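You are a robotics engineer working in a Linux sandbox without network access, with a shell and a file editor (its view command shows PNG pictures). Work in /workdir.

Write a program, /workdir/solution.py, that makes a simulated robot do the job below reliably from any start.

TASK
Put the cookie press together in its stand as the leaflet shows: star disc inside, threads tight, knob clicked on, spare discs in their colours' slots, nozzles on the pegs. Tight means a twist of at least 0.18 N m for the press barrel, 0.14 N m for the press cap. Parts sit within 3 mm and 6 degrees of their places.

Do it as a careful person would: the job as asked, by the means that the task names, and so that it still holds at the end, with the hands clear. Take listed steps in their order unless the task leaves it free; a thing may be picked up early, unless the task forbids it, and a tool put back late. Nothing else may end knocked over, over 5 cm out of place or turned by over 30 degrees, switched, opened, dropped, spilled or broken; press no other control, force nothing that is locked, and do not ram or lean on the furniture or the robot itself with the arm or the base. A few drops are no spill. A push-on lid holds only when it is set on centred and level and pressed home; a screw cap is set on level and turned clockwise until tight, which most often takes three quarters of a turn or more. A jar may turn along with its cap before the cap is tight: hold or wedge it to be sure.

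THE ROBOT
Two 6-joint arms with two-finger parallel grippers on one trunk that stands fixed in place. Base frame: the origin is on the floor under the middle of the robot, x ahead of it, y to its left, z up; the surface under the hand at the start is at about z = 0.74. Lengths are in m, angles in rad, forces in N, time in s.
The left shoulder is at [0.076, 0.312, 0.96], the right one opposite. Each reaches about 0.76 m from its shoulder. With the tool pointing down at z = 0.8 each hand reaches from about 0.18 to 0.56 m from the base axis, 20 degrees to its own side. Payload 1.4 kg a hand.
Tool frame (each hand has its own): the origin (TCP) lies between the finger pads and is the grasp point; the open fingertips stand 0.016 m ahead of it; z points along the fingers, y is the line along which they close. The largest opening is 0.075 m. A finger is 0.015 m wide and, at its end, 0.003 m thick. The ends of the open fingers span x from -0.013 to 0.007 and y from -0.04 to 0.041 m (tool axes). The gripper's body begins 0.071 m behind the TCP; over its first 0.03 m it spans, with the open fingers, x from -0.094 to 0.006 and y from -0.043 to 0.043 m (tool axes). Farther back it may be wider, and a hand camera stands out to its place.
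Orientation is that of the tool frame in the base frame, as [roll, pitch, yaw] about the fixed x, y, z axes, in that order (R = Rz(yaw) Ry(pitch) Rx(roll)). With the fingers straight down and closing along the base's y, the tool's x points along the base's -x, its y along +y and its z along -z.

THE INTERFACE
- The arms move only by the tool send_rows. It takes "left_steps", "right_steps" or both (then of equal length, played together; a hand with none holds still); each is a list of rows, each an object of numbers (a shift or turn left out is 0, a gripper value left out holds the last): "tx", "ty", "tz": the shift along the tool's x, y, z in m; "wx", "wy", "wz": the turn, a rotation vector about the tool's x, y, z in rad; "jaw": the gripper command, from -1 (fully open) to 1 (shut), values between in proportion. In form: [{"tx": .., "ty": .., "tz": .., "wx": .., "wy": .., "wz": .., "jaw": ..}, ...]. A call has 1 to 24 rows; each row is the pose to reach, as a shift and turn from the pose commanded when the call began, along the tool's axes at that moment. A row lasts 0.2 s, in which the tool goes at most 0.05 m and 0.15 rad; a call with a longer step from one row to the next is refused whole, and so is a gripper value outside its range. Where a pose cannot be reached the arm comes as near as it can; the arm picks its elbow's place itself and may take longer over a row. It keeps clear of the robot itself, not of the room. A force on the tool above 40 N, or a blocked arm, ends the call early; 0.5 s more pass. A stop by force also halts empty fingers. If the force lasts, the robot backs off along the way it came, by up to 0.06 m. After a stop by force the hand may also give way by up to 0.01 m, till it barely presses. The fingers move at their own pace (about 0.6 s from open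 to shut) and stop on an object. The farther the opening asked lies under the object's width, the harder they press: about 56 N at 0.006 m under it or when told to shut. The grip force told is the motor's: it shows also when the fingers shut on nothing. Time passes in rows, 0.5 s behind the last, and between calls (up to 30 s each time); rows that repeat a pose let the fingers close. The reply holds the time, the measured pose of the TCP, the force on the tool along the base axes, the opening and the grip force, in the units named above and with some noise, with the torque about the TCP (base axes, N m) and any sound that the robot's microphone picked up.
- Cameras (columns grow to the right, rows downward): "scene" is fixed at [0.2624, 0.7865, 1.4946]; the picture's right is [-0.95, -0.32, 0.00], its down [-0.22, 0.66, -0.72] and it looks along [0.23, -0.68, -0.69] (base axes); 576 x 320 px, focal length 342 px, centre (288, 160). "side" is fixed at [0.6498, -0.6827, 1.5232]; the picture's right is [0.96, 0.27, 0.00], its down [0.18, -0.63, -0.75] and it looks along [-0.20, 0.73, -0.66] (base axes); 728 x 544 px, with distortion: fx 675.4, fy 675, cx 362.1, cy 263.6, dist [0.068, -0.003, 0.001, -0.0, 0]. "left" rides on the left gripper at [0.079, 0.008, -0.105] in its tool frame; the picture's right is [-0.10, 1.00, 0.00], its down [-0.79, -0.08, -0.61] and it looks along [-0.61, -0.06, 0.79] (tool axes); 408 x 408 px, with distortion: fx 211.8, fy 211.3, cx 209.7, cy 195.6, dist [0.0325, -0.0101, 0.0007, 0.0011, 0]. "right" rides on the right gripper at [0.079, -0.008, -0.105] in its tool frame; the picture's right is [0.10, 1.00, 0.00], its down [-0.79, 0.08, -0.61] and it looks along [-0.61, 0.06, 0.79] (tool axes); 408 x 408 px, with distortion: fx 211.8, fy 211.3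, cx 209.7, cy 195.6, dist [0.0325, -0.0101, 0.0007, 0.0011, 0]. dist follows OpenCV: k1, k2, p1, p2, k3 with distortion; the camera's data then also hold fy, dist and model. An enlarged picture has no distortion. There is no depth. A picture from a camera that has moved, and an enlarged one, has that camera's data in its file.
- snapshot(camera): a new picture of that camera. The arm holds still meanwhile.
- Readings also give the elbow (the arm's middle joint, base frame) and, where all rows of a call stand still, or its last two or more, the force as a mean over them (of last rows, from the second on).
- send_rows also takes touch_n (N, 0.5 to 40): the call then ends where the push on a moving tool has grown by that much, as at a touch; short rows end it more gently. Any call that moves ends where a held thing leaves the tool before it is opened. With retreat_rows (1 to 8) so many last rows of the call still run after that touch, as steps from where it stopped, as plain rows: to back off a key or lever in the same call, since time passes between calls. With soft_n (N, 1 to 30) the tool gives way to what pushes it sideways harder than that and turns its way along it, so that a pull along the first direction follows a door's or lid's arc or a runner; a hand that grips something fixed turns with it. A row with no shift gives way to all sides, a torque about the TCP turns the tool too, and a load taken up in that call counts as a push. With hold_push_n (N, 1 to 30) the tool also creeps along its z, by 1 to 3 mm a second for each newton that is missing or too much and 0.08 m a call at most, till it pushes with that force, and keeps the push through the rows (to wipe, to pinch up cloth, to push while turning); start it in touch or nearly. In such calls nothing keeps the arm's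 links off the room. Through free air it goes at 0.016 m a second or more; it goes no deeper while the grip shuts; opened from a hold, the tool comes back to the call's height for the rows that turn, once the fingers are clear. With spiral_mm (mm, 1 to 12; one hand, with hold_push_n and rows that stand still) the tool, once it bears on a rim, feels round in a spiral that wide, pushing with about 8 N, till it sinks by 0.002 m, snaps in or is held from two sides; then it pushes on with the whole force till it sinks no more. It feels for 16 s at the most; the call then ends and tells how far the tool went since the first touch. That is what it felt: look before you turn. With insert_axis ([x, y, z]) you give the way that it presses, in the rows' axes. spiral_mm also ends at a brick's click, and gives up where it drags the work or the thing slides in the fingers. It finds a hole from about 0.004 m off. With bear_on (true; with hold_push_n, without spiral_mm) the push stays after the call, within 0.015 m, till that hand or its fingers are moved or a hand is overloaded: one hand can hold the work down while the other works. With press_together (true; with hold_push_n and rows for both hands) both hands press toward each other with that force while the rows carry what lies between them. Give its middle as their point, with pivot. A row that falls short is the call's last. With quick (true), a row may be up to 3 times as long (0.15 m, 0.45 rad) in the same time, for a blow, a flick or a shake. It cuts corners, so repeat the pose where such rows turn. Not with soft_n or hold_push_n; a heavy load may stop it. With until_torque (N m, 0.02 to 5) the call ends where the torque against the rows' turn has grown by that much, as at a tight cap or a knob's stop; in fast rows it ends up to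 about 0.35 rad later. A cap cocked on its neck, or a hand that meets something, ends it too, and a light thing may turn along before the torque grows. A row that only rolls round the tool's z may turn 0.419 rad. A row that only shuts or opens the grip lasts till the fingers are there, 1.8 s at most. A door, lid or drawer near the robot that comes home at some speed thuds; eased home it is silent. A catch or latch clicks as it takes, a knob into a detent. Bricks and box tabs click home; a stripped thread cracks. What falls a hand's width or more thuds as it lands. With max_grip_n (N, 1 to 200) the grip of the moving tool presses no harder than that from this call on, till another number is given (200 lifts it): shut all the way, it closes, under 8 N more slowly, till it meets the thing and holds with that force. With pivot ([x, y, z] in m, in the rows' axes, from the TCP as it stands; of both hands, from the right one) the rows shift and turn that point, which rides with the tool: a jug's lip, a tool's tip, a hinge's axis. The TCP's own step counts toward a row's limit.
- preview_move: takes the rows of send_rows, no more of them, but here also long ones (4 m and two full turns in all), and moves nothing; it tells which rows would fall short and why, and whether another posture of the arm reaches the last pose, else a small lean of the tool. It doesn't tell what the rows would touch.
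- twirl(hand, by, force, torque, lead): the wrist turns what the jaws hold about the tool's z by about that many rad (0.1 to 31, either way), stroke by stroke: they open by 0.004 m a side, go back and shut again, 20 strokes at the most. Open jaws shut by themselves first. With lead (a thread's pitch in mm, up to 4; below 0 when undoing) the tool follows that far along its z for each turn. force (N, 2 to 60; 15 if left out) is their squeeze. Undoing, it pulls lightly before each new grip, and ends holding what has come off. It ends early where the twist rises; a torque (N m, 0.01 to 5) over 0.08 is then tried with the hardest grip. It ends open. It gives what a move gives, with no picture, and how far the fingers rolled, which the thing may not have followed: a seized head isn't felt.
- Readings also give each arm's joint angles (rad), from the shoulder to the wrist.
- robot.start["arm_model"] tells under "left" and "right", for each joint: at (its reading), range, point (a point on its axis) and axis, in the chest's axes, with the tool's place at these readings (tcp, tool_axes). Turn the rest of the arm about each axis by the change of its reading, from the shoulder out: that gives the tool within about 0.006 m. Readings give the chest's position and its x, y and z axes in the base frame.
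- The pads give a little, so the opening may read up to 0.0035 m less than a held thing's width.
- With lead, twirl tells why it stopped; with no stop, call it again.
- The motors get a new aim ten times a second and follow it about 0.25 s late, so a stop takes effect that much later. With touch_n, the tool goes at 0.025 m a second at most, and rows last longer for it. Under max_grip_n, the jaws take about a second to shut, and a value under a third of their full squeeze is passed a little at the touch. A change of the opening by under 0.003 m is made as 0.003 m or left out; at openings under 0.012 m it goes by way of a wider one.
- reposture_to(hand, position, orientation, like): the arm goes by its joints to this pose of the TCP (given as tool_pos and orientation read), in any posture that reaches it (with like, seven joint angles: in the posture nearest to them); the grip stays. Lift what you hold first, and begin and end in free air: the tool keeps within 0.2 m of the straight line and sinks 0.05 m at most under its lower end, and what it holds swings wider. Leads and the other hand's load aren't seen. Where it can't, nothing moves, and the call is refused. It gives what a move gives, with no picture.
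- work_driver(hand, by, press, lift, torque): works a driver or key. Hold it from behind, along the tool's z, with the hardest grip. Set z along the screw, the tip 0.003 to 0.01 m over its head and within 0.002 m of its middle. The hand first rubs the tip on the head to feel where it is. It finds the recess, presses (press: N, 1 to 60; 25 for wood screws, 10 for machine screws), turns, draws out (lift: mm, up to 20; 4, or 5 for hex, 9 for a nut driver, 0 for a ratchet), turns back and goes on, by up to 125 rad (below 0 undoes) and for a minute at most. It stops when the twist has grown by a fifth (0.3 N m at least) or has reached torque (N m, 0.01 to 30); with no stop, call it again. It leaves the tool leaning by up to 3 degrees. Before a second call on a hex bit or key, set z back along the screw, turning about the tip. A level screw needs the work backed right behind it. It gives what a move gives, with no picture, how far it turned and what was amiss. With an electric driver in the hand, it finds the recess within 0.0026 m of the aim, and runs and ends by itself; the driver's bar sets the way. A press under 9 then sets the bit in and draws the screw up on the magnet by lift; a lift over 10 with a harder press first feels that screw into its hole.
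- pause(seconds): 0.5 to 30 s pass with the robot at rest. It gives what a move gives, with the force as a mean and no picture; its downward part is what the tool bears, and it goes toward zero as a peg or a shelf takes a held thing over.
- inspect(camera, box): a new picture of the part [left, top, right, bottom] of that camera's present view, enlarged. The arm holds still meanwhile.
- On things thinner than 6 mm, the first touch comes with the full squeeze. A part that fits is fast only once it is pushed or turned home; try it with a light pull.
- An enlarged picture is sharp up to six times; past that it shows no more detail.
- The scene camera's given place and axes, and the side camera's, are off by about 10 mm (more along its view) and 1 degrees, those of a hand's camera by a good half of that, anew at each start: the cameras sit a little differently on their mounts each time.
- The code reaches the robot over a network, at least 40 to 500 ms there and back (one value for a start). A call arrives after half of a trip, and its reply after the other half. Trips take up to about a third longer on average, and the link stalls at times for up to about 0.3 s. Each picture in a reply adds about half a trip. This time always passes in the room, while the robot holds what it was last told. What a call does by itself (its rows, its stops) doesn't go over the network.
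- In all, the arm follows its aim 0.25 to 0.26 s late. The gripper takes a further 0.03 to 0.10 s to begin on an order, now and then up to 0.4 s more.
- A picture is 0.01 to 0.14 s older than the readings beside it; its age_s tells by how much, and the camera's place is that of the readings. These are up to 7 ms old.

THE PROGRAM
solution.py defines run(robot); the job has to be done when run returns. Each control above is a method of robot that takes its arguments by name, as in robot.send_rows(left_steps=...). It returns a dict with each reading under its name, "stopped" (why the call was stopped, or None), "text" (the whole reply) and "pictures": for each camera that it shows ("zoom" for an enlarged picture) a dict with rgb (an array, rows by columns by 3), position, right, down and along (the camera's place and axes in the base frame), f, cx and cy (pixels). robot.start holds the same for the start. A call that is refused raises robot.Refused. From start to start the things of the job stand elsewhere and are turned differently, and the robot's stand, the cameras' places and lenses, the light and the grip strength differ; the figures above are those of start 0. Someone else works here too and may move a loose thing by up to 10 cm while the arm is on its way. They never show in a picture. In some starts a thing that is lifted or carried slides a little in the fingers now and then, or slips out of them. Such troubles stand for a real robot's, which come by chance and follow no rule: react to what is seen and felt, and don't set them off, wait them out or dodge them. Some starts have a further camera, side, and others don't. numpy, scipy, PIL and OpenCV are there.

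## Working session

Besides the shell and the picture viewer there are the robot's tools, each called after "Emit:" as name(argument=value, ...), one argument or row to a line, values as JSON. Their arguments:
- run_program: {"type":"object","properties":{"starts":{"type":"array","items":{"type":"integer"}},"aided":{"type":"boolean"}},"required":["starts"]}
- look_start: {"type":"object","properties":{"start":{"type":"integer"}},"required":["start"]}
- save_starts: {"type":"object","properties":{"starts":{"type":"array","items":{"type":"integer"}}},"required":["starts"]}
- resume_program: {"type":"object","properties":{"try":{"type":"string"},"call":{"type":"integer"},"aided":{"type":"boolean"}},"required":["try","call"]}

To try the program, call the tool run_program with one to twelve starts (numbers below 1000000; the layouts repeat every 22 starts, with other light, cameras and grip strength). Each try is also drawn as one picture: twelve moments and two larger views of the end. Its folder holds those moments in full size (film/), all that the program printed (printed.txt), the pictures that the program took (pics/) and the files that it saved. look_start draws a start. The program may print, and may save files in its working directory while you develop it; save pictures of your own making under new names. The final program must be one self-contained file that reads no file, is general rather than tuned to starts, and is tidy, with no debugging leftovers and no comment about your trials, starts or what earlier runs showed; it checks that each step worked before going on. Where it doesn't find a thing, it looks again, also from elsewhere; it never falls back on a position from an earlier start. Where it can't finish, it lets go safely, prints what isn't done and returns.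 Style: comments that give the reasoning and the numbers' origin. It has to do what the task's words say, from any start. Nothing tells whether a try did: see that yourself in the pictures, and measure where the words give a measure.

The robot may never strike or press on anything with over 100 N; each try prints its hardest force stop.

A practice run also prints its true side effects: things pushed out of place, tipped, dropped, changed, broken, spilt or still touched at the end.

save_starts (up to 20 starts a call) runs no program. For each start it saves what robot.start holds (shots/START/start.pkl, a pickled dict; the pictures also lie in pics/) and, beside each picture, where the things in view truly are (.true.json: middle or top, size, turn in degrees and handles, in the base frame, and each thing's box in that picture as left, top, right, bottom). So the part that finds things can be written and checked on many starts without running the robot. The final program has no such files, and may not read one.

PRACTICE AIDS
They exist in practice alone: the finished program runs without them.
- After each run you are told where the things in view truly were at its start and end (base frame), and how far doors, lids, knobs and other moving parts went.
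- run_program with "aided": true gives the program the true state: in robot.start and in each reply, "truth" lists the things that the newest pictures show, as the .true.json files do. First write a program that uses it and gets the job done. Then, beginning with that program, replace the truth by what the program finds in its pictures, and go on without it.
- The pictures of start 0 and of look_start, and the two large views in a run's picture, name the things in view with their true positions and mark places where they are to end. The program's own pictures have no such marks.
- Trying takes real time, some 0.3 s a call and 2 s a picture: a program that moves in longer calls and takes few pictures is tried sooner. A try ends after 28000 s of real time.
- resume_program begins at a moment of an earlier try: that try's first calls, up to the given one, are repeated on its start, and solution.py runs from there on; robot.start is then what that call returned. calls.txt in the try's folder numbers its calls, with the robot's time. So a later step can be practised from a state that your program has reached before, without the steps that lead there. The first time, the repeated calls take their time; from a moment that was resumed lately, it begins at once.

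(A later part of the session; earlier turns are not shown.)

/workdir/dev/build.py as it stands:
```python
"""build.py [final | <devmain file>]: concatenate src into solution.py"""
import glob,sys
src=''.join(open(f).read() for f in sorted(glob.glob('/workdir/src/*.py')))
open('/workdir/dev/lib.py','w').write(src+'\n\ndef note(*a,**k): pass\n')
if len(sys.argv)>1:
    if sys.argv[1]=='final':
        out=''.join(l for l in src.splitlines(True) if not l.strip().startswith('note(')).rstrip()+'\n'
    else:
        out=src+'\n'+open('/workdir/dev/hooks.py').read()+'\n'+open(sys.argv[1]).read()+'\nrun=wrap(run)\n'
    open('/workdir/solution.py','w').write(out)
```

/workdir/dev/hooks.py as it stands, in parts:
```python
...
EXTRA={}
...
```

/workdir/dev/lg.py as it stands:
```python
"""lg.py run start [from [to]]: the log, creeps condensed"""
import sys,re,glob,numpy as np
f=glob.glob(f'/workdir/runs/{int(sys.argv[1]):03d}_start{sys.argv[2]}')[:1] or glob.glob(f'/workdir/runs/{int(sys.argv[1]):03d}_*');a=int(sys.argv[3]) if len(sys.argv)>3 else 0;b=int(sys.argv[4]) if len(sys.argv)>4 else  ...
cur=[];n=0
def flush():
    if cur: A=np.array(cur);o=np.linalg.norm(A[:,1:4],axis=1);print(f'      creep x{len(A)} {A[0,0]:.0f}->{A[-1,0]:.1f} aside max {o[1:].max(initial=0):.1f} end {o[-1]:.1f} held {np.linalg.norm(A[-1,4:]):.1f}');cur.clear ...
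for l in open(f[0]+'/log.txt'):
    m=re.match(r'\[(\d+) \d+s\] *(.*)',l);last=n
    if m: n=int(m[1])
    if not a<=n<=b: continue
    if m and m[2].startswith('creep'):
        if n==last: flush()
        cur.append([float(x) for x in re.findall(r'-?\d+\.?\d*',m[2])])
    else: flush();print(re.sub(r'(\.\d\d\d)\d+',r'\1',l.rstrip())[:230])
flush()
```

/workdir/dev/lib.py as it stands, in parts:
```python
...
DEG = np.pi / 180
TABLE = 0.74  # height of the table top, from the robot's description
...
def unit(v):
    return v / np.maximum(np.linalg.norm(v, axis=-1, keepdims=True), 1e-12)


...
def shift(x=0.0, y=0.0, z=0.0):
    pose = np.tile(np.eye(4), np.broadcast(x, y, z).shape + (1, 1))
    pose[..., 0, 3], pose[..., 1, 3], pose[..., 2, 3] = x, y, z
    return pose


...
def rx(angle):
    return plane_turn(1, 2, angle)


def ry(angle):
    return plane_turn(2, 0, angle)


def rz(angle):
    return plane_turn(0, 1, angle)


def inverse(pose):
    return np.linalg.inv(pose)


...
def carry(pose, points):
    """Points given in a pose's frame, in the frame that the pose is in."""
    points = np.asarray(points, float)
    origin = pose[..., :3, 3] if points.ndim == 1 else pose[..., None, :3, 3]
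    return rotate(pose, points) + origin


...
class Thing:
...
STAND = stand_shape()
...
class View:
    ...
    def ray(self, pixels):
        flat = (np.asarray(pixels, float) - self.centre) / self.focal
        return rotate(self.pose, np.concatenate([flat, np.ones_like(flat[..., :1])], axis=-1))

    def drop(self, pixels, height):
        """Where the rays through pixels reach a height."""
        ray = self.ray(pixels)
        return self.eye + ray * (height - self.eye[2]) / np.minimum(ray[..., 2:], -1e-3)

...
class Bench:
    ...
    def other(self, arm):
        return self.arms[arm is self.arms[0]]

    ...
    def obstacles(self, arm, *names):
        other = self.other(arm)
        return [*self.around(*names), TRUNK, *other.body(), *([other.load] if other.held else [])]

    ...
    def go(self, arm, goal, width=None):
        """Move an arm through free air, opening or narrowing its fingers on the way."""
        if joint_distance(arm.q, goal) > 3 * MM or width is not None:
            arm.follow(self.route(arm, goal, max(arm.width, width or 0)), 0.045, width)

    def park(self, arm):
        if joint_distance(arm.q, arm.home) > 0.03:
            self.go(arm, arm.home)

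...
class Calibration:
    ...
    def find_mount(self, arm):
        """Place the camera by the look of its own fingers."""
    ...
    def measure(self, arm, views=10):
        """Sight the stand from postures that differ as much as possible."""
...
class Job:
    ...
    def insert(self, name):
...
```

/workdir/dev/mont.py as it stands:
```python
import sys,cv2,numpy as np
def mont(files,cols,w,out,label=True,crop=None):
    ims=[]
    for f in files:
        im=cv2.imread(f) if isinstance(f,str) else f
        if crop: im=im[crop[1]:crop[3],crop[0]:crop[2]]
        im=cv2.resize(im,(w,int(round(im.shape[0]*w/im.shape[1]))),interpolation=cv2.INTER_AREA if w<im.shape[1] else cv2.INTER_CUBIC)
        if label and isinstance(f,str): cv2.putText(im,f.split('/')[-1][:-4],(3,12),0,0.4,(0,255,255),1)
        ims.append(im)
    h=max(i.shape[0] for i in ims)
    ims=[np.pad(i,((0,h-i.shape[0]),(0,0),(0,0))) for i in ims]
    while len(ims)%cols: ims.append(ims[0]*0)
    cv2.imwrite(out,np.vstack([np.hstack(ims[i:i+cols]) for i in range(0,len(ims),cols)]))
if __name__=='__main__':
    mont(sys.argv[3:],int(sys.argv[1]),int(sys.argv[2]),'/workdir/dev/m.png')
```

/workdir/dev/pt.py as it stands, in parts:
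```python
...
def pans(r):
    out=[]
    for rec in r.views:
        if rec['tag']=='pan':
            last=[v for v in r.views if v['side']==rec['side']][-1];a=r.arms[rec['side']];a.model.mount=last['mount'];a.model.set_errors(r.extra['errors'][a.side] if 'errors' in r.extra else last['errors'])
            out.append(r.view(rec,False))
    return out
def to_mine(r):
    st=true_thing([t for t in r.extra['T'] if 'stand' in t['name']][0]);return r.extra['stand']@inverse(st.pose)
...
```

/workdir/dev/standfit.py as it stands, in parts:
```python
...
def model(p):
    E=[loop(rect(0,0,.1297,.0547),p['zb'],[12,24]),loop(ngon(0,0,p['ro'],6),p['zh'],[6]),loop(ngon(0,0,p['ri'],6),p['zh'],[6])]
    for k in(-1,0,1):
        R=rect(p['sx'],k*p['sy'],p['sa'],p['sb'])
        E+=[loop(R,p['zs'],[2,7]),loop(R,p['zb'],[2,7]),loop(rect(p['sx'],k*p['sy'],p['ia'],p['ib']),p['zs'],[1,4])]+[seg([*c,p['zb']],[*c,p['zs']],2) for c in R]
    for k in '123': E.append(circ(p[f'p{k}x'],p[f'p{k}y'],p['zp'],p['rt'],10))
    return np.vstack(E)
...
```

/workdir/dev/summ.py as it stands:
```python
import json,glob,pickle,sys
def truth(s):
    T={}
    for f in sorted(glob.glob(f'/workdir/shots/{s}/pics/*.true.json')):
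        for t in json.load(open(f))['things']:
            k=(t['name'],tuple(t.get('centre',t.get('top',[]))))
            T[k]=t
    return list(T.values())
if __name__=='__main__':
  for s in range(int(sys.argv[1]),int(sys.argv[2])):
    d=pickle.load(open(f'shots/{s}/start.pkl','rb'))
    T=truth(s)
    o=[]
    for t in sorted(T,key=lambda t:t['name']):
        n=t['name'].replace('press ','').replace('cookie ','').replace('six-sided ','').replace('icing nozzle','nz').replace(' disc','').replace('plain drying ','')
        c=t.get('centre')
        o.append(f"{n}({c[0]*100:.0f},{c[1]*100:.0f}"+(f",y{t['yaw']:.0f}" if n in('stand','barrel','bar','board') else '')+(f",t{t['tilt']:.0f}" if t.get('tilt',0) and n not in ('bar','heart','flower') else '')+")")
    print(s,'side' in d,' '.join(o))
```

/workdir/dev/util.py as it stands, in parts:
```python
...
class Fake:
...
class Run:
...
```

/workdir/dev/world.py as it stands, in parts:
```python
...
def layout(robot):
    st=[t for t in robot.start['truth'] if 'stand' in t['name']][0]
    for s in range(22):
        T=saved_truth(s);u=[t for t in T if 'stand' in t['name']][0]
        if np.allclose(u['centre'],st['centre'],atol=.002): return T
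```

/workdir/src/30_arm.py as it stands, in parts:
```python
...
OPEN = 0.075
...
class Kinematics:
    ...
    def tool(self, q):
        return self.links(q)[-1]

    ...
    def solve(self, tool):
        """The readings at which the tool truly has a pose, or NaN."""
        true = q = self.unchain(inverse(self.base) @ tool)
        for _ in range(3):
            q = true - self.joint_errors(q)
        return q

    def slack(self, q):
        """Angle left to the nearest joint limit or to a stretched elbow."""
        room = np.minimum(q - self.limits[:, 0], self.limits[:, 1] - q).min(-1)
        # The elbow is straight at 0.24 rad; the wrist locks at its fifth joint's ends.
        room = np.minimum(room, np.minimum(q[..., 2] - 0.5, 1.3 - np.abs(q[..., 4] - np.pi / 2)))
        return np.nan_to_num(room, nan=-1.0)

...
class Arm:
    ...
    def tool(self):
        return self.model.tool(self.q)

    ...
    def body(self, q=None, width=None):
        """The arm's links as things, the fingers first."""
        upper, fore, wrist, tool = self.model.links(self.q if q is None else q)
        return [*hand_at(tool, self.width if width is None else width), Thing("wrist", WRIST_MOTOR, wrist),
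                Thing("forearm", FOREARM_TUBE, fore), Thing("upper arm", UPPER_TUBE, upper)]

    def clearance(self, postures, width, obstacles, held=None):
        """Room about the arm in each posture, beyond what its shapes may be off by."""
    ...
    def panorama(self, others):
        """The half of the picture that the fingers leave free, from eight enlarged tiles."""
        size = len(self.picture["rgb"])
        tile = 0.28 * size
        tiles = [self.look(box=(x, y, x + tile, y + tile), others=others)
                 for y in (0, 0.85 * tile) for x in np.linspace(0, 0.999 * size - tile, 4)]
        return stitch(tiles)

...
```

```bash
cd /workdir; python3 dev/lg.py 30 2 | cut -c1-220 | grep -v "spot stand" | awk '!/ twist/ || /barrel/' | awk '/ push/{n++; if(n>3 && n<30 && n%5) next} {print}'
```

```text
[473 542s]   push 0 81.234 [ 0.9 2.2 81.2] [ 1. -0.5 0.1] [-3.7 -2.4 -1.9]
[474 543s]   push 2 81.123 [-0.6 0.9 80.3] [ 0.6 -0.1 0.1] [0.4 0.2 2.2]
[475 544s]   push 4 80.834 [-0.8 0.4 79.2] [ 0.4 -0. 0.1] [1.2 0.5 5. ]
[477 546s]   push 8 78.591 [-1.1 0.1 75.4] [ 0.4 0.2 -0. ] [-2.1 -2.2 6.3]
[482 552s]   push 12 63.826 [-2.6 0.7 59. ] [0. 0.4 0.2] [-0.2 0.7 10.7]
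[487 556s]   push 9 44.082 [-1.1 0.4 40.5] [0.1 0.2 0.1] [-0.3 0.4 12. ]
[492 562s]   push 11 18.243 [-1.4 0.5 13.8] [-0.1 0.3 0. ] [-0.9 -0.1 11.4]
[497 566s]   push 11 -0.036 [-1.9 1.1 -4.4] [-0.1 0.2 0.1] [ 1.7 0.3 13.6]
[502 572s]   push 21 -2.706 [ -7.1 -3.1 -11.1] [-0.3 0.9 0.1] [-2. -2.3 23.3]
[503 572s]   push 21 -2.913 [ -6.9 -2.9 -11.3] [-0.3 0.8 0.1] [-3.1 -3. 24.2]
[504 574s]   push 23 -6.551 [ -8.9 -4.2 -15.8] [-0.7 1.3 0.2] [-2.8 -1.3 25.9]
[506 577s] plunger [0.439, 0.051, 0.82] y106 t1 | barrel [0.438, 0.05, 0.805] y155 t0
[510 581s] plunger [0.439, 0.051, 0.82] y106 t1 | barrel [0.438, 0.05, 0.805] y155 t0
[511 583s] CHECKPOINT cap
[511 583s] plan cap 0.131 L58/-7 (0.42,0.05,t0)
[514 590s] spot cap 1 0.838 96 [ 0.5 2.5 -0.1 0.6 0. -0. ]
      creep x5 17->-0.9 aside max 3.3 end 0.8 held 0.0
[519 594s] spot cap 1 0.843 96 [-0.1 -0.6 0.1 0.1 0.2 0. ]
      creep x11 24->0.2 aside max 2.6 end 1.0 held 0.0
[531 605s] gripped 0.055 0.058 24.2
[533 607s] spot cap 1 0.826 106 [ 1.8 -1.8 -2.4 0.4 0. -0. ]
[533 607s] plan cap 0.066 (0.42,0.05,t0)
[540 619s] spot plunger 2 0.814 36 [ 0.2 -0.1 0.8 -0.2 0.5 -0. ]
[542 619s] spot cap 2 0.812 182 [ 0.2 0.2 -0.2 0.3 0.4 -0. ]
[542 619s] askew [ 1. -4.1 -53. -0.1 -0.5 0. ] cap [0.438, 0.055, 0.902] y34 t0
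      creep x4 14->0.5 aside max 1.0 end 0.2 held 0.0
[548 624s] spot plunger 2 0.792 35 [ 1.4 2.2 -0.2 1.1 -0.3 0. ]
[550 624s] spot cap 2 0.815 180 [-0.2 -0. 0. 0. 0.5 0. ]
[550 624s] askew [ -0.6 -3. -39.4 -0.1 -1.1 0. ] cap [0.44, 0.053, 0.888] y34 t0
      creep x3 0->0.3 aside max 1.3 end 0.7 held 0.0
[555 626s] spot plunger 2 0.774 20 [ 0.3 -0.1 -0. 0.1 0.3 -0. ]
[557 626s] spot cap 2 0.787 180 [-0.1 -0. -0.3 -0. 0. 0. ]
[557 626s] askew [ -0.5 -1.4 -38.5 -0.5 -1.6 0. ] cap [0.44, 0.051, 0.887] y34 t1
      creep x4 -0->-0.1 aside max 1.3 end 0.6 held 0.0
[563 630s] spot plunger 2 0.802 20 [ 0.3 -0.1 -0. 0.1 0.3 0. ]
[565 630s] spot cap 2 0.796 180 [ 0. -0. 0.1 0. -0.2 0. ]
[565 630s] askew [ -0.2 -1.5 -38.6 -0.6 -1.4 0. ] cap [0.44, 0.051, 0.887] y34 t1
      creep x10 -0->-0.3 aside max 2.0 end 0.4 held 0.0
[577 639s] spot plunger 2 0.767 36 [ 2. 1.9 -0.2 1. -0.4 -0. ]
[579 639s] spot cap 2 0.753 181 [-0.1 -0. -0.3 -0. 0.3 0. ]
[579 639s] askew [ -0.2 -1. -38.3 -0.6 -1.7 0. ] cap [0.44, 0.051, 0.887] y34 t1
      creep x4 -1->-0.9 aside max 2.0 end 0.6 held 0.0
      creep x18 34->0.5 aside max 1.3 end 0.5 held 2.4
[600 658s]   push 0 5.136 [-0.1 -0. 5.1] [-0.1 -0.1 -0. ] [ 0.9 -2.8 4.2]
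[601 659s]   push 2 5.030 [-0.7 -0.3 4.2] [-0.3 0.1 -0.1] [-1.9 1.3 4.4]
[602 660s]   push 4 5.251 [-1. -0.9 3.7] [-0.3 0.1 -0.2] [ 0.3 -0.4 8.1]
[603 662s] lowered [-0.2 0. 5.4] False
      creep x4 1->1.0 aside max 0.4 end 0.2 held 1.3
[608 670s]   push 0 4.691 [-0.2 -0.3 4.7] [-0.2 -0.1 -0.1] [ 1.5 -1.5 3.4]
[609 672s]   push 2 4.874 [-0.5 -0.5 4.1] [-0.3 0. -0. ] [-0.5 0.1 5.2]
[610 672s]   push 4 4.656 [-1.6 -1.2 3.1] [-0.3 0.1 -0. ] [-2.9 1.3 6. ]
[611 674s] lowered [-0.4 -0. 5.7] False
      creep x1 -1->-0.7 aside max 0.0 end 1.3 held 0.0
[613 680s]   push 0 2.571 [ 0.3 -0.1 2.6] [ 0.1 -0. -0.2] [ 0.5 -1.9 4.9]
[614 681s]   push 2 2.179 [0.8 0.9 1.4] [ 0.4 -0.3 -0.3] [ 1. -0.5 4.8]
[615 682s]   push 4 1.225 [-0.8 -0.6 -0.4] [ 0.2 -0.2 -0.4] [-2. -0.4 6.5]
[616 684s] lowered [-1. -0.9 1.6] False
[622 688s] spot cap 2 0.672 192 [ 0. -0.2 1.5 -0.4 1. -0. ]
[622 688s] SEATED cap [ 0.2 -0.1 1.5 -0.4 1. 0. ] cap [0.439, 0.05, 0.85] y33 t0 | stand [0.438, 0.05, 0.756] y15 t0
[623 690s] CHECKPOINT screw cap
[623 690s] sweep 0.598 left 29 7.5
[626 699s] spot cap 1 0.826 97 [2.9 2.2 1.7 0.4 0.2 0. ]
      creep x8 38->0.4 aside max 2.8 end 0.2 held 0.0
[649 725s] spot cap 1 0.823 89 [ 2.8 2.4 2.6 -0.2 0.1 -0. ]
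      creep x2 -4->-0.9 aside max 1.3 end 1.3 held 0.0
[665 741s]   twist 0.12 [1.1 3.3 1.3] [ 5.6 -3.7 3.3] barrel [0.438, 0.051, 0.806] y155 t1 | cap [0.438, 0.052, 0.85] y-62 t1 | ring [0.438, 0.05, 0.768] y72 t1
[668 744s] stroke [0.7 1.1 0.7 0.5 0.8 1. 1.1 0.9 0.8 1.1 0.8 1.2 0.5 0.8] 0.28 cap [0.439, 0.052, 0.85] y-78 t1 | ring [0.438, 0.05, 0.768] y72 t1
[671 749s] spot cap 1 0.753 90 [ 2. 2.5 1.6 0.5 -0.7 -0. ]
      creep x3 -3->-1.6 aside max 1.9 end 0.4 held 0.0
[690 768s] stroke [0.9 0.9 0.8 0.6 0.8 0.5 1.1 0.8 0.3 1.1 1. 0.8 1.1 0.4] 0.28 cap [0.438, 0.051, 0.849] y171 t1 | ring [0.438, 0.05, 0.768] y71 t1
[693 774s] spot cap 1 0.835 90 [ 1.9 2.3 1.2 -0.2 0.3 0. ]
      creep x2 -3->0.3 aside max 1.3 end 1.3 held 0.0
[711 792s] stroke [0.9 0.9 1. 0.6 0.7 0.7 0.8 0.9 0.7 0.6 0.8 0.7 0.5 0.4] 0.28 cap [0.438, 0.052, 0.848] y59 t1 | ring [0.438, 0.05, 0.769] y71 t1
[714 798s] spot cap 1 0.823 90 [ 1.8 2.5 -0.1 -0.4 0.2 -0. ]
      creep x2 -2->-0.5 aside max 0.3 end 0.3 held 0.0
[732 816s] stroke [0.4 0.9 0.2 1.1 0.5 1. 0.6 0.5 0.7 0.8 0.4 0.6 1. 0.7] 0.28 cap [0.438, 0.051, 0.847] y-52 t1 | ring [0.438, 0.05, 0.768] y71 t1
[735 822s] spot cap 1 0.779 90 [ 1.6 2.2 -0.7 -0.1 0.3 0. ]
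      creep x3 -2->0.4 aside max 1.7 end 1.2 held 0.0
[754 840s] stroke [0.7 0.5 1. 0.5 0.4 1. 0.9 0.4 0.9 0.7 0.6 0.9 0.5 0.9] 0.28 cap [0.438, 0.051, 0.846] y-164 t1 | ring [0.438, 0.05, 0.768] y71 t1
[757 846s] spot cap 1 0.789 90 [ 1.6 2.5 -1.6 -0.3 0.3 -0. ]
      creep x3 -2->-0.5 aside max 2.8 end 0.7 held 0.0
[776 866s] stroke [0.4 0.7 0.3 0.8 0.8 0.6 0.4 1. 0.8 0.6 0.9 0.8 1. 0.9] 0.28 cap [0.438, 0.052, 0.846] y85 t1 | ring [0.438, 0.05, 0.769] y71 t1
[779 871s] spot cap 1 0.751 89 [ 1.2 2. -2.2 -0.3 0.5 -0. ]
      creep x2 -2->-2.1 aside max 1.1 end 1.1 held 0.0
[788 880s]   twist 0.19 [-1.2 1.8 -0.3] [ 2.2 -2.1 2.7] barrel [0.438, 0.051, 0.806] y154 t1 | cap [0.438, 0.051, 0.845] y46 t1 | ring [0.438, 0.05, 0.768] y71 t1
[790 882s]   twist 0.26 [-1. 2. -0.6] [ 1.2 -1.6 3.7] barrel [0.438, 0.051, 0.806] y153 t1 | cap [0.438, 0.051, 0.845] y39 t1 | ring [0.438, 0.05, 0.768] y71 t1
[792 883s]   twist 0.35 [-1. 1.8 -0.4] [ 1.5 -3. 3.4] barrel [0.438, 0.051, 0.806] y153 t1 | cap [0.438, 0.051, 0.845] y31 t1 | ring [0.438, 0.05, 0.768] y71 t1
[793 883s] stroke [0.4 0.6 1. 1. 1.9 2.6 3.5] 0.28 cap [0.438, 0.051, 0.845] y31 t1 | ring [0.438, 0.05, 0.768] y71 t1
[797 888s] CHECKPOINT knob
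[797 888s] plan knob 0.137 R38/30 (0.42,0.05,t0)
[800 895s] spot knob 1 0.868 37 [ 5. -1.5 -1.7 -0.2 1.7 0. ]
      creep x5 20->0.2 aside max 4.3 end 1.2 held 0.0
[805 899s] spot knob 1 0.798 39 [ 0.1 -1.3 -0.2 0. -0. -0. ]
      creep x9 26->0.5 aside max 2.1 end 0.3 held 0.0
[815 908s] gripped 0.037 0.038 46.1
[817 910s] spot knob 1 0.738 47 [ 0.6 0.1 1. -0.4 0.4 -0. ]
[817 910s] plan knob 0.068 (0.42,0.05,t0)
[820 914s] spot plunger 1 0.717 29 [ 0.1 -0.1 0.6 -0.4 0.2 0. ]
[821 914s] spot knob 1 0.723 47 [ 0.1 0. -0. -0. -0.2 0. ]
[821 914s] askew [ 0.2 2.9 -28. 0.2 -0.3 0. ] knob [0.436, 0.046, 0.905] y135 t1
      creep x8 11->0.6 aside max 1.9 end 0.8 held 0.0
[830 921s] spot plunger 1 0.618 24 [ 0. -0. 0.7 -0.3 0.3 -0. ]
[831 921s] spot knob 1 0.778 47 [ 0. 0. -0. 0.1 -0.1 -0. ]
[831 921s] askew [ -0.1 -0.7 -19.2 -0.3 0.3 0. ] knob [0.437, 0.049, 0.897] y135 t1
      creep x6 10->0.3 aside max 1.7 end 1.4 held 0.0
[837 927s]   push 0 2.916 [ 1.7 -0.2 2.9] [ 0.3 -0.2 -0.2] [-4.4 -4.6 -1.8]
[838 928s]   push 0 0.592 [1.7 0.3 0.6] [ 0.2 -0.3 -0.1] [-0.1 0.2 0.5]
[839 929s]   push 0 0.218 [1.8 0.4 0.2] [ 0.2 -0.3 -0.1] [-1. -1.4 2.2]
[840 930s]   push 2 0.239 [ 1.6 1.4 -0.6] [ 0.3 -0.4 -0. ] [1.7 1.6 6. ]
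[841 931s]   push 4 0.227 [ 1.7 1.8 -1.4] [ 0.4 -0.5 -0. ] [2.4 2. 9. ]
[842 932s]   push 6 -0.289 [ 1.7 0.6 -2.7] [ 0.4 -0.3 -0.1] [-2.3 -2.7 7.2]
[843 933s]   push 8 0.084 [ 0.8 0.8 -3.1] [ 0.5 -0.4 0. ] [-0.4 -1.5 9.8]
[844 934s]   push 10 -0.272 [ 0.2 1. -4.3] [ 0.4 -0.3 0.1] [-1.5 -2.1 13. ]
[845 935s]    << send_rows heard: snap
[845 935s]   push 12 -1.096 [-1.1 -0.1 -5.9] [0.1 0. 0.1] [-0.8 -1.9 12.8]
[846 936s]   push 14 -1.272 [-0.9 -0.8 -6.9] [0. 0.2 0. ] [-0.5 -0.4 16. ]
[847 937s]   push 16 -0.938 [-1.9 0.1 -7.3] [0.1 0.2 0.2] [ 0.7 0.5 20. ]
[848 938s]   push 18 -1.408 [-3.2 -0.2 -8.6] [-0.2 0.3 0.2] [-1.1 -1.8 20.4]
[849 939s]   push 20 -3.065 [ -4.6 -1.1 -11.1] [-0.3 0.6 0.3] [-1.2 -1.3 22.7]
[850 943s] lowered [ 1.1 0.9 -0.8] False
[855 947s] spot knob 1 0.804 51 [ 0. 0.5 -0.2 -1.4 1.1 0. ]
[855 947s] SEATED knob [ 0.3 0.9 -0.2 -1.4 1.1 0. ] knob [0.437, 0.05, 0.877] y135 t0 | stand [0.438, 0.05, 0.756] y15 t0
[856 951s] real 710 in calls 701
```

```bash
cd /workdir
cd dev; python3 - <<'E'
from pt import *
r=Run((16,3));V=pans(r);print([v.size for v in V],V[0].focal)
cv2.imwrite('m.png',np.vstack([v.rgb[::-1,::-1,::-1] for v in V[:3]]))
E
```

```text
[array([1445,  744]), array([1445,  744]), array([1445,  744]), array([1445,  744])] 770.6
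```

View /workdir/dev/m.png

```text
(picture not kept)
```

```bash
cd /workdir; python3 - <<'E'
import sys;sys.path.insert(0,'dev')
from summ import truth
for s in range(22):
    T=truth(s);l=[t for t in T if 'leaflet' in t['name']];st=[t for t in T if 'stand' in t['name']][0]
    P=[t['centre'] for t in T if 'size' in t and max(t['size'])<.15]
    import numpy as np;P=np.array(P)
    print(s,len(P),st['centre'][:2],st['yaw'],[(t['centre'],t['size'],t['yaw']) for t in l],P.min(0)[:2],P.max(0)[:2])
E
cat > dev/m1.py <<'E'
def run(robot):
    global TAG
    T=layout(robot);EXTRA['T']=T
    st=[t for t in T if 'stand' in t['name']][0]
    b=Bench(robot);b.things['stand']=Thing('stand',STAND,shift(*st['centre'][:2],TABLE)@rz(st['yaw']*DEG))
    c=Calibration(b)
    def pan(a,x,y,z,pitch,yaw,tag):
        global TAG
        sg=1 if a.side=='left' else -1
        q=a.model.solve(shift(x,sg*y,z)@rz(sg*yaw*DEG)@ry(-pitch*DEG)@rz(np.pi/2)@rx(np.pi)@inverse(a.model.mount))
        b.go(a,q,0.);TAG=tag;a.panorama(b.other(a).body())
    for a in b.arms:
        TAG='mount';c.find_mount(a)
        sg=1 if a.side=='left' else -1
        a.home=a.model.solve(shift(.19,sg*.44,1.14)@rz(-sg*15*DEG)@ry(-60*DEG)@rz(np.pi/2)@rx(np.pi)@inverse(a.model.mount));b.go(a,a.home,0.)
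    for a in b.arms:
        pan(a,.19,.12,1.14,57,0,'first')
        TAG='cal';c.measure(a,8);b.park(a)
    for a in b.arms:
        pan(a,.19,.12,1.14,55,12,'pan');pan(a,.19,.44,1.14,60,-15,'pan');b.park(a)
    EXTRA['sight']={a.side:c.sightings[a] for a in b.arms};EXTRA['stand']=b.things['stand'].pose
    EXTRA['errors']={a.side:a.model.errors for a in b.arms}
E
python3 dev/build.py dev/m1.py; cd dev; python3 - <<'E'
from util import *
r=Run((16,3));a=r.arms['left'];b=Bench(Fake(r.start));a=b.arms[0]
print(a.model.limits.T/DEG)
for x,y,z,p,w in [(.19,.44,1.14,60,-15),(.19,.12,1.14,55,12),(.19,.12,1.14,57,0),(.19,.44,1.14,60,-25),(.35,.25,1.2,40,0),(.35,.05,1.2,35,0),(.25,.3,1.2,35,0)]:
    q=a.model.solve(shift(x,y,z)@rz(w*DEG)@ry(-p*DEG)@rz(np.pi/2)@rx(np.pi)@inverse(a.model.mount));print(q/DEG,a.model.slack(q),a.clearance(q[None],OPEN,b.obstacles(a)),a.model.tool(q)[:3,3])
E
```

```text
0 12 [0.466, 0.108] 25.0 [] [ 0.439 -0.216] [0.622 0.479]
1 12 [0.589, 0.056] -94.0 [] [ 0.449 -0.267] [0.605 0.402]
2 12 [0.438, 0.05] 15.0 [] [ 0.451 -0.302] [0.624 0.409]
3 12 [0.501, 0.12] -27.0 [] [ 0.335 -0.235] [0.675 0.451]
4 12 [0.456, 0.11] -52.0 [] [ 0.369 -0.216] [0.624 0.492]
5 12 [0.48, -0.015] -163.0 [] [ 0.413 -0.359] [0.657 0.406]
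6 12 [0.57, 0.171] 104.0 [] [ 0.429 -0.19 ] [0.706 0.551]
7 12 [0.519, 0.092] 142.0 [] [ 0.427 -0.267] [0.634 0.513]
8 12 [0.547, 0.058] 135.0 [] [ 0.448 -0.288] [0.631 0.429]
9 12 [0.461, 0.074] 29.0 [] [ 0.419 -0.293] [0.578 0.45 ]
10 12 [0.485, -0.029] -6.0 [] [ 0.429 -0.339] [0.637 0.338]
11 12 [0.497, 0.075] 142.0 [] [ 0.453 -0.279] [0.628 0.413]
12 12 [0.48, 0.038] 5.0 [] [ 0.371 -0.311] [0.634 0.4  ]
13 12 [0.56, 0.117] -120.0 [] [ 0.328 -0.225] [0.638 0.547]
14 12 [0.474, 0.184] -160.0 [] [ 0.424 -0.172] [0.684 0.514]
15 12 [0.45, 0.068] 166.0 [] [ 0.421 -0.234] [0.627 0.496]
16 12 [0.531, 0.03] -2.0 [] [ 0.417 -0.333] [0.637 0.388]
17 12 [0.519, 0.067] -83.0 [] [ 0.421 -0.257] [0.621 0.428]
18 12 [0.534, 0.159] 104.0 [] [ 0.366 -0.187] [0.62  0.523]
19 12 [0.448, 0.069] -174.0 [] [ 0.429 -0.248] [0.627 0.415]
20 12 [0.492, 0.057] -10.0 [] [ 0.438 -0.214] [0.627 0.479]
21 12 [0.473, -0.043] 30.0 [] [ 0.415 -0.371] [0.631 0.333]
[[-148.  -88.    2.  -88.    2. -118.]
 [ 173.  118.  175.   88.  178.  118.]]
[-28.906  -5.355  87.92   80.97   74.81  -36.109] 0.12270353525019906 [0.022] [0.301 0.412 1.072]
[ 34.084   0.104  84.437  83.336 102.377  50.348] 0.08139852286251648 [0.022] [0.295 0.144 1.063]
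[ 37.526   2.035  81.882  80.627 101.632  41.527] 0.12868974971334368 [0.022] [0.301 0.122 1.067]
[-26.219  -7.099  89.28   83.4    72.86  -43.448] 0.08028052661203122 [0.022] [0.294 0.393 1.072]
[nan nan nan nan nan nan] -1.0 [nan] [nan nan nan]
[nan nan nan nan nan nan] -1.0 [nan] [nan nan nan]
[ -1.005  16.785  59.652 106.304  90.1     4.572] -0.3194579866073308 [0.022] [0.325 0.302 1.091]
```

```bash
cd /workdir/dev; python3 - <<'E'
from pt import *
for key in (29,(16,3),(16,5),(16,7),(16,13),(21,1)):
    r=Run(key);L=[t for e in r.log for t in e[3].get('truth') or [] if 'leaflet' in t['name']];print(key,{k:v for k,v in L[0].items() if k!='box'} if L else None)
r=Run((16,3));V=pans(r);t=[t for e in r.log for t in e[3].get('truth') or [] if 'leaflet' in t['name']]
fl=lambda v,p:v.size-1-np.array(p,float)
A=V[1].drop(fl(V[1],[(490,144),(1008,127)]),TABLE);B=V[0].drop(fl(V[0],[(869,115),(1385,107)]),TABLE);print(A,B,np.linalg.norm(A[0]-A[1]))
M=to_mine(r);print(carry(inverse(M),A))
# side edge direction: planes through the eye and the edge
def plane(v,p,q): return unit(np.cross(*v.ray(fl(v,[p,q]))))
n1=plane(V[0],(869,115),(857,0));n2=plane(V[0],(1385,107),(1389,0));n3=plane(V[2],(257,142),(255,0));n4=plane(V[1],(490,144),(481,0))
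print(np.linalg.svd([n1,n2,n3,n4])[2][-1])
E
```

```text
29 {'name': 'cookie press leaflet', 'centre': [0.779, 0.064, 0.873], 'size': [0.42, 0.193, 0.265], 'yaw': -92.0, 'tilt': 0, 'foot_top_z': [0.74, 1.005]}
(16, 3) {'name': 'cookie press leaflet', 'centre': [0.774, 0.088, 0.873], 'size': [0.42, 0.193, 0.265], 'yaw': -91.0, 'tilt': 0, 'foot_top_z': [0.74, 1.005]}
(16, 5) {'name': 'cookie press leaflet', 'centre': [0.782, 0.047, 0.873], 'size': [0.42, 0.193, 0.265], 'yaw': -88.0, 'tilt': 0, 'foot_top_z': [0.74, 1.005]}
(16, 7) {'name': 'cookie press leaflet', 'centre': [0.782, 0.013, 0.873], 'size': [0.42, 0.193, 0.265], 'yaw': -87.0, 'tilt': 0, 'foot_top_z': [0.74, 1.005]}
(16, 13) {'name': 'cookie press leaflet', 'centre': [0.805, 0.101, 0.873], 'size': [0.42, 0.193, 0.265], 'yaw': -90.0, 'tilt': 0, 'foot_top_z': [0.74, 1.005]}
(21, 1) {'name': 'cookie press leaflet', 'centre': [0.781, 0.112, 0.873], 'size': [0.42, 0.193, 0.265], 'yaw': -90.0, 'tilt': 0, 'foot_top_z': [0.74, 1.005]}
[[ 0.689  0.302  0.74 ]
 [ 0.681 -0.12   0.74 ]] [[ 0.688  0.304  0.74 ]
 [ 0.677 -0.116  0.74 ]] 0.421975143255333
[[ 0.687  0.3    0.74 ]
 [ 0.678 -0.122  0.74 ]]
[0.515 0.021 0.857]
```

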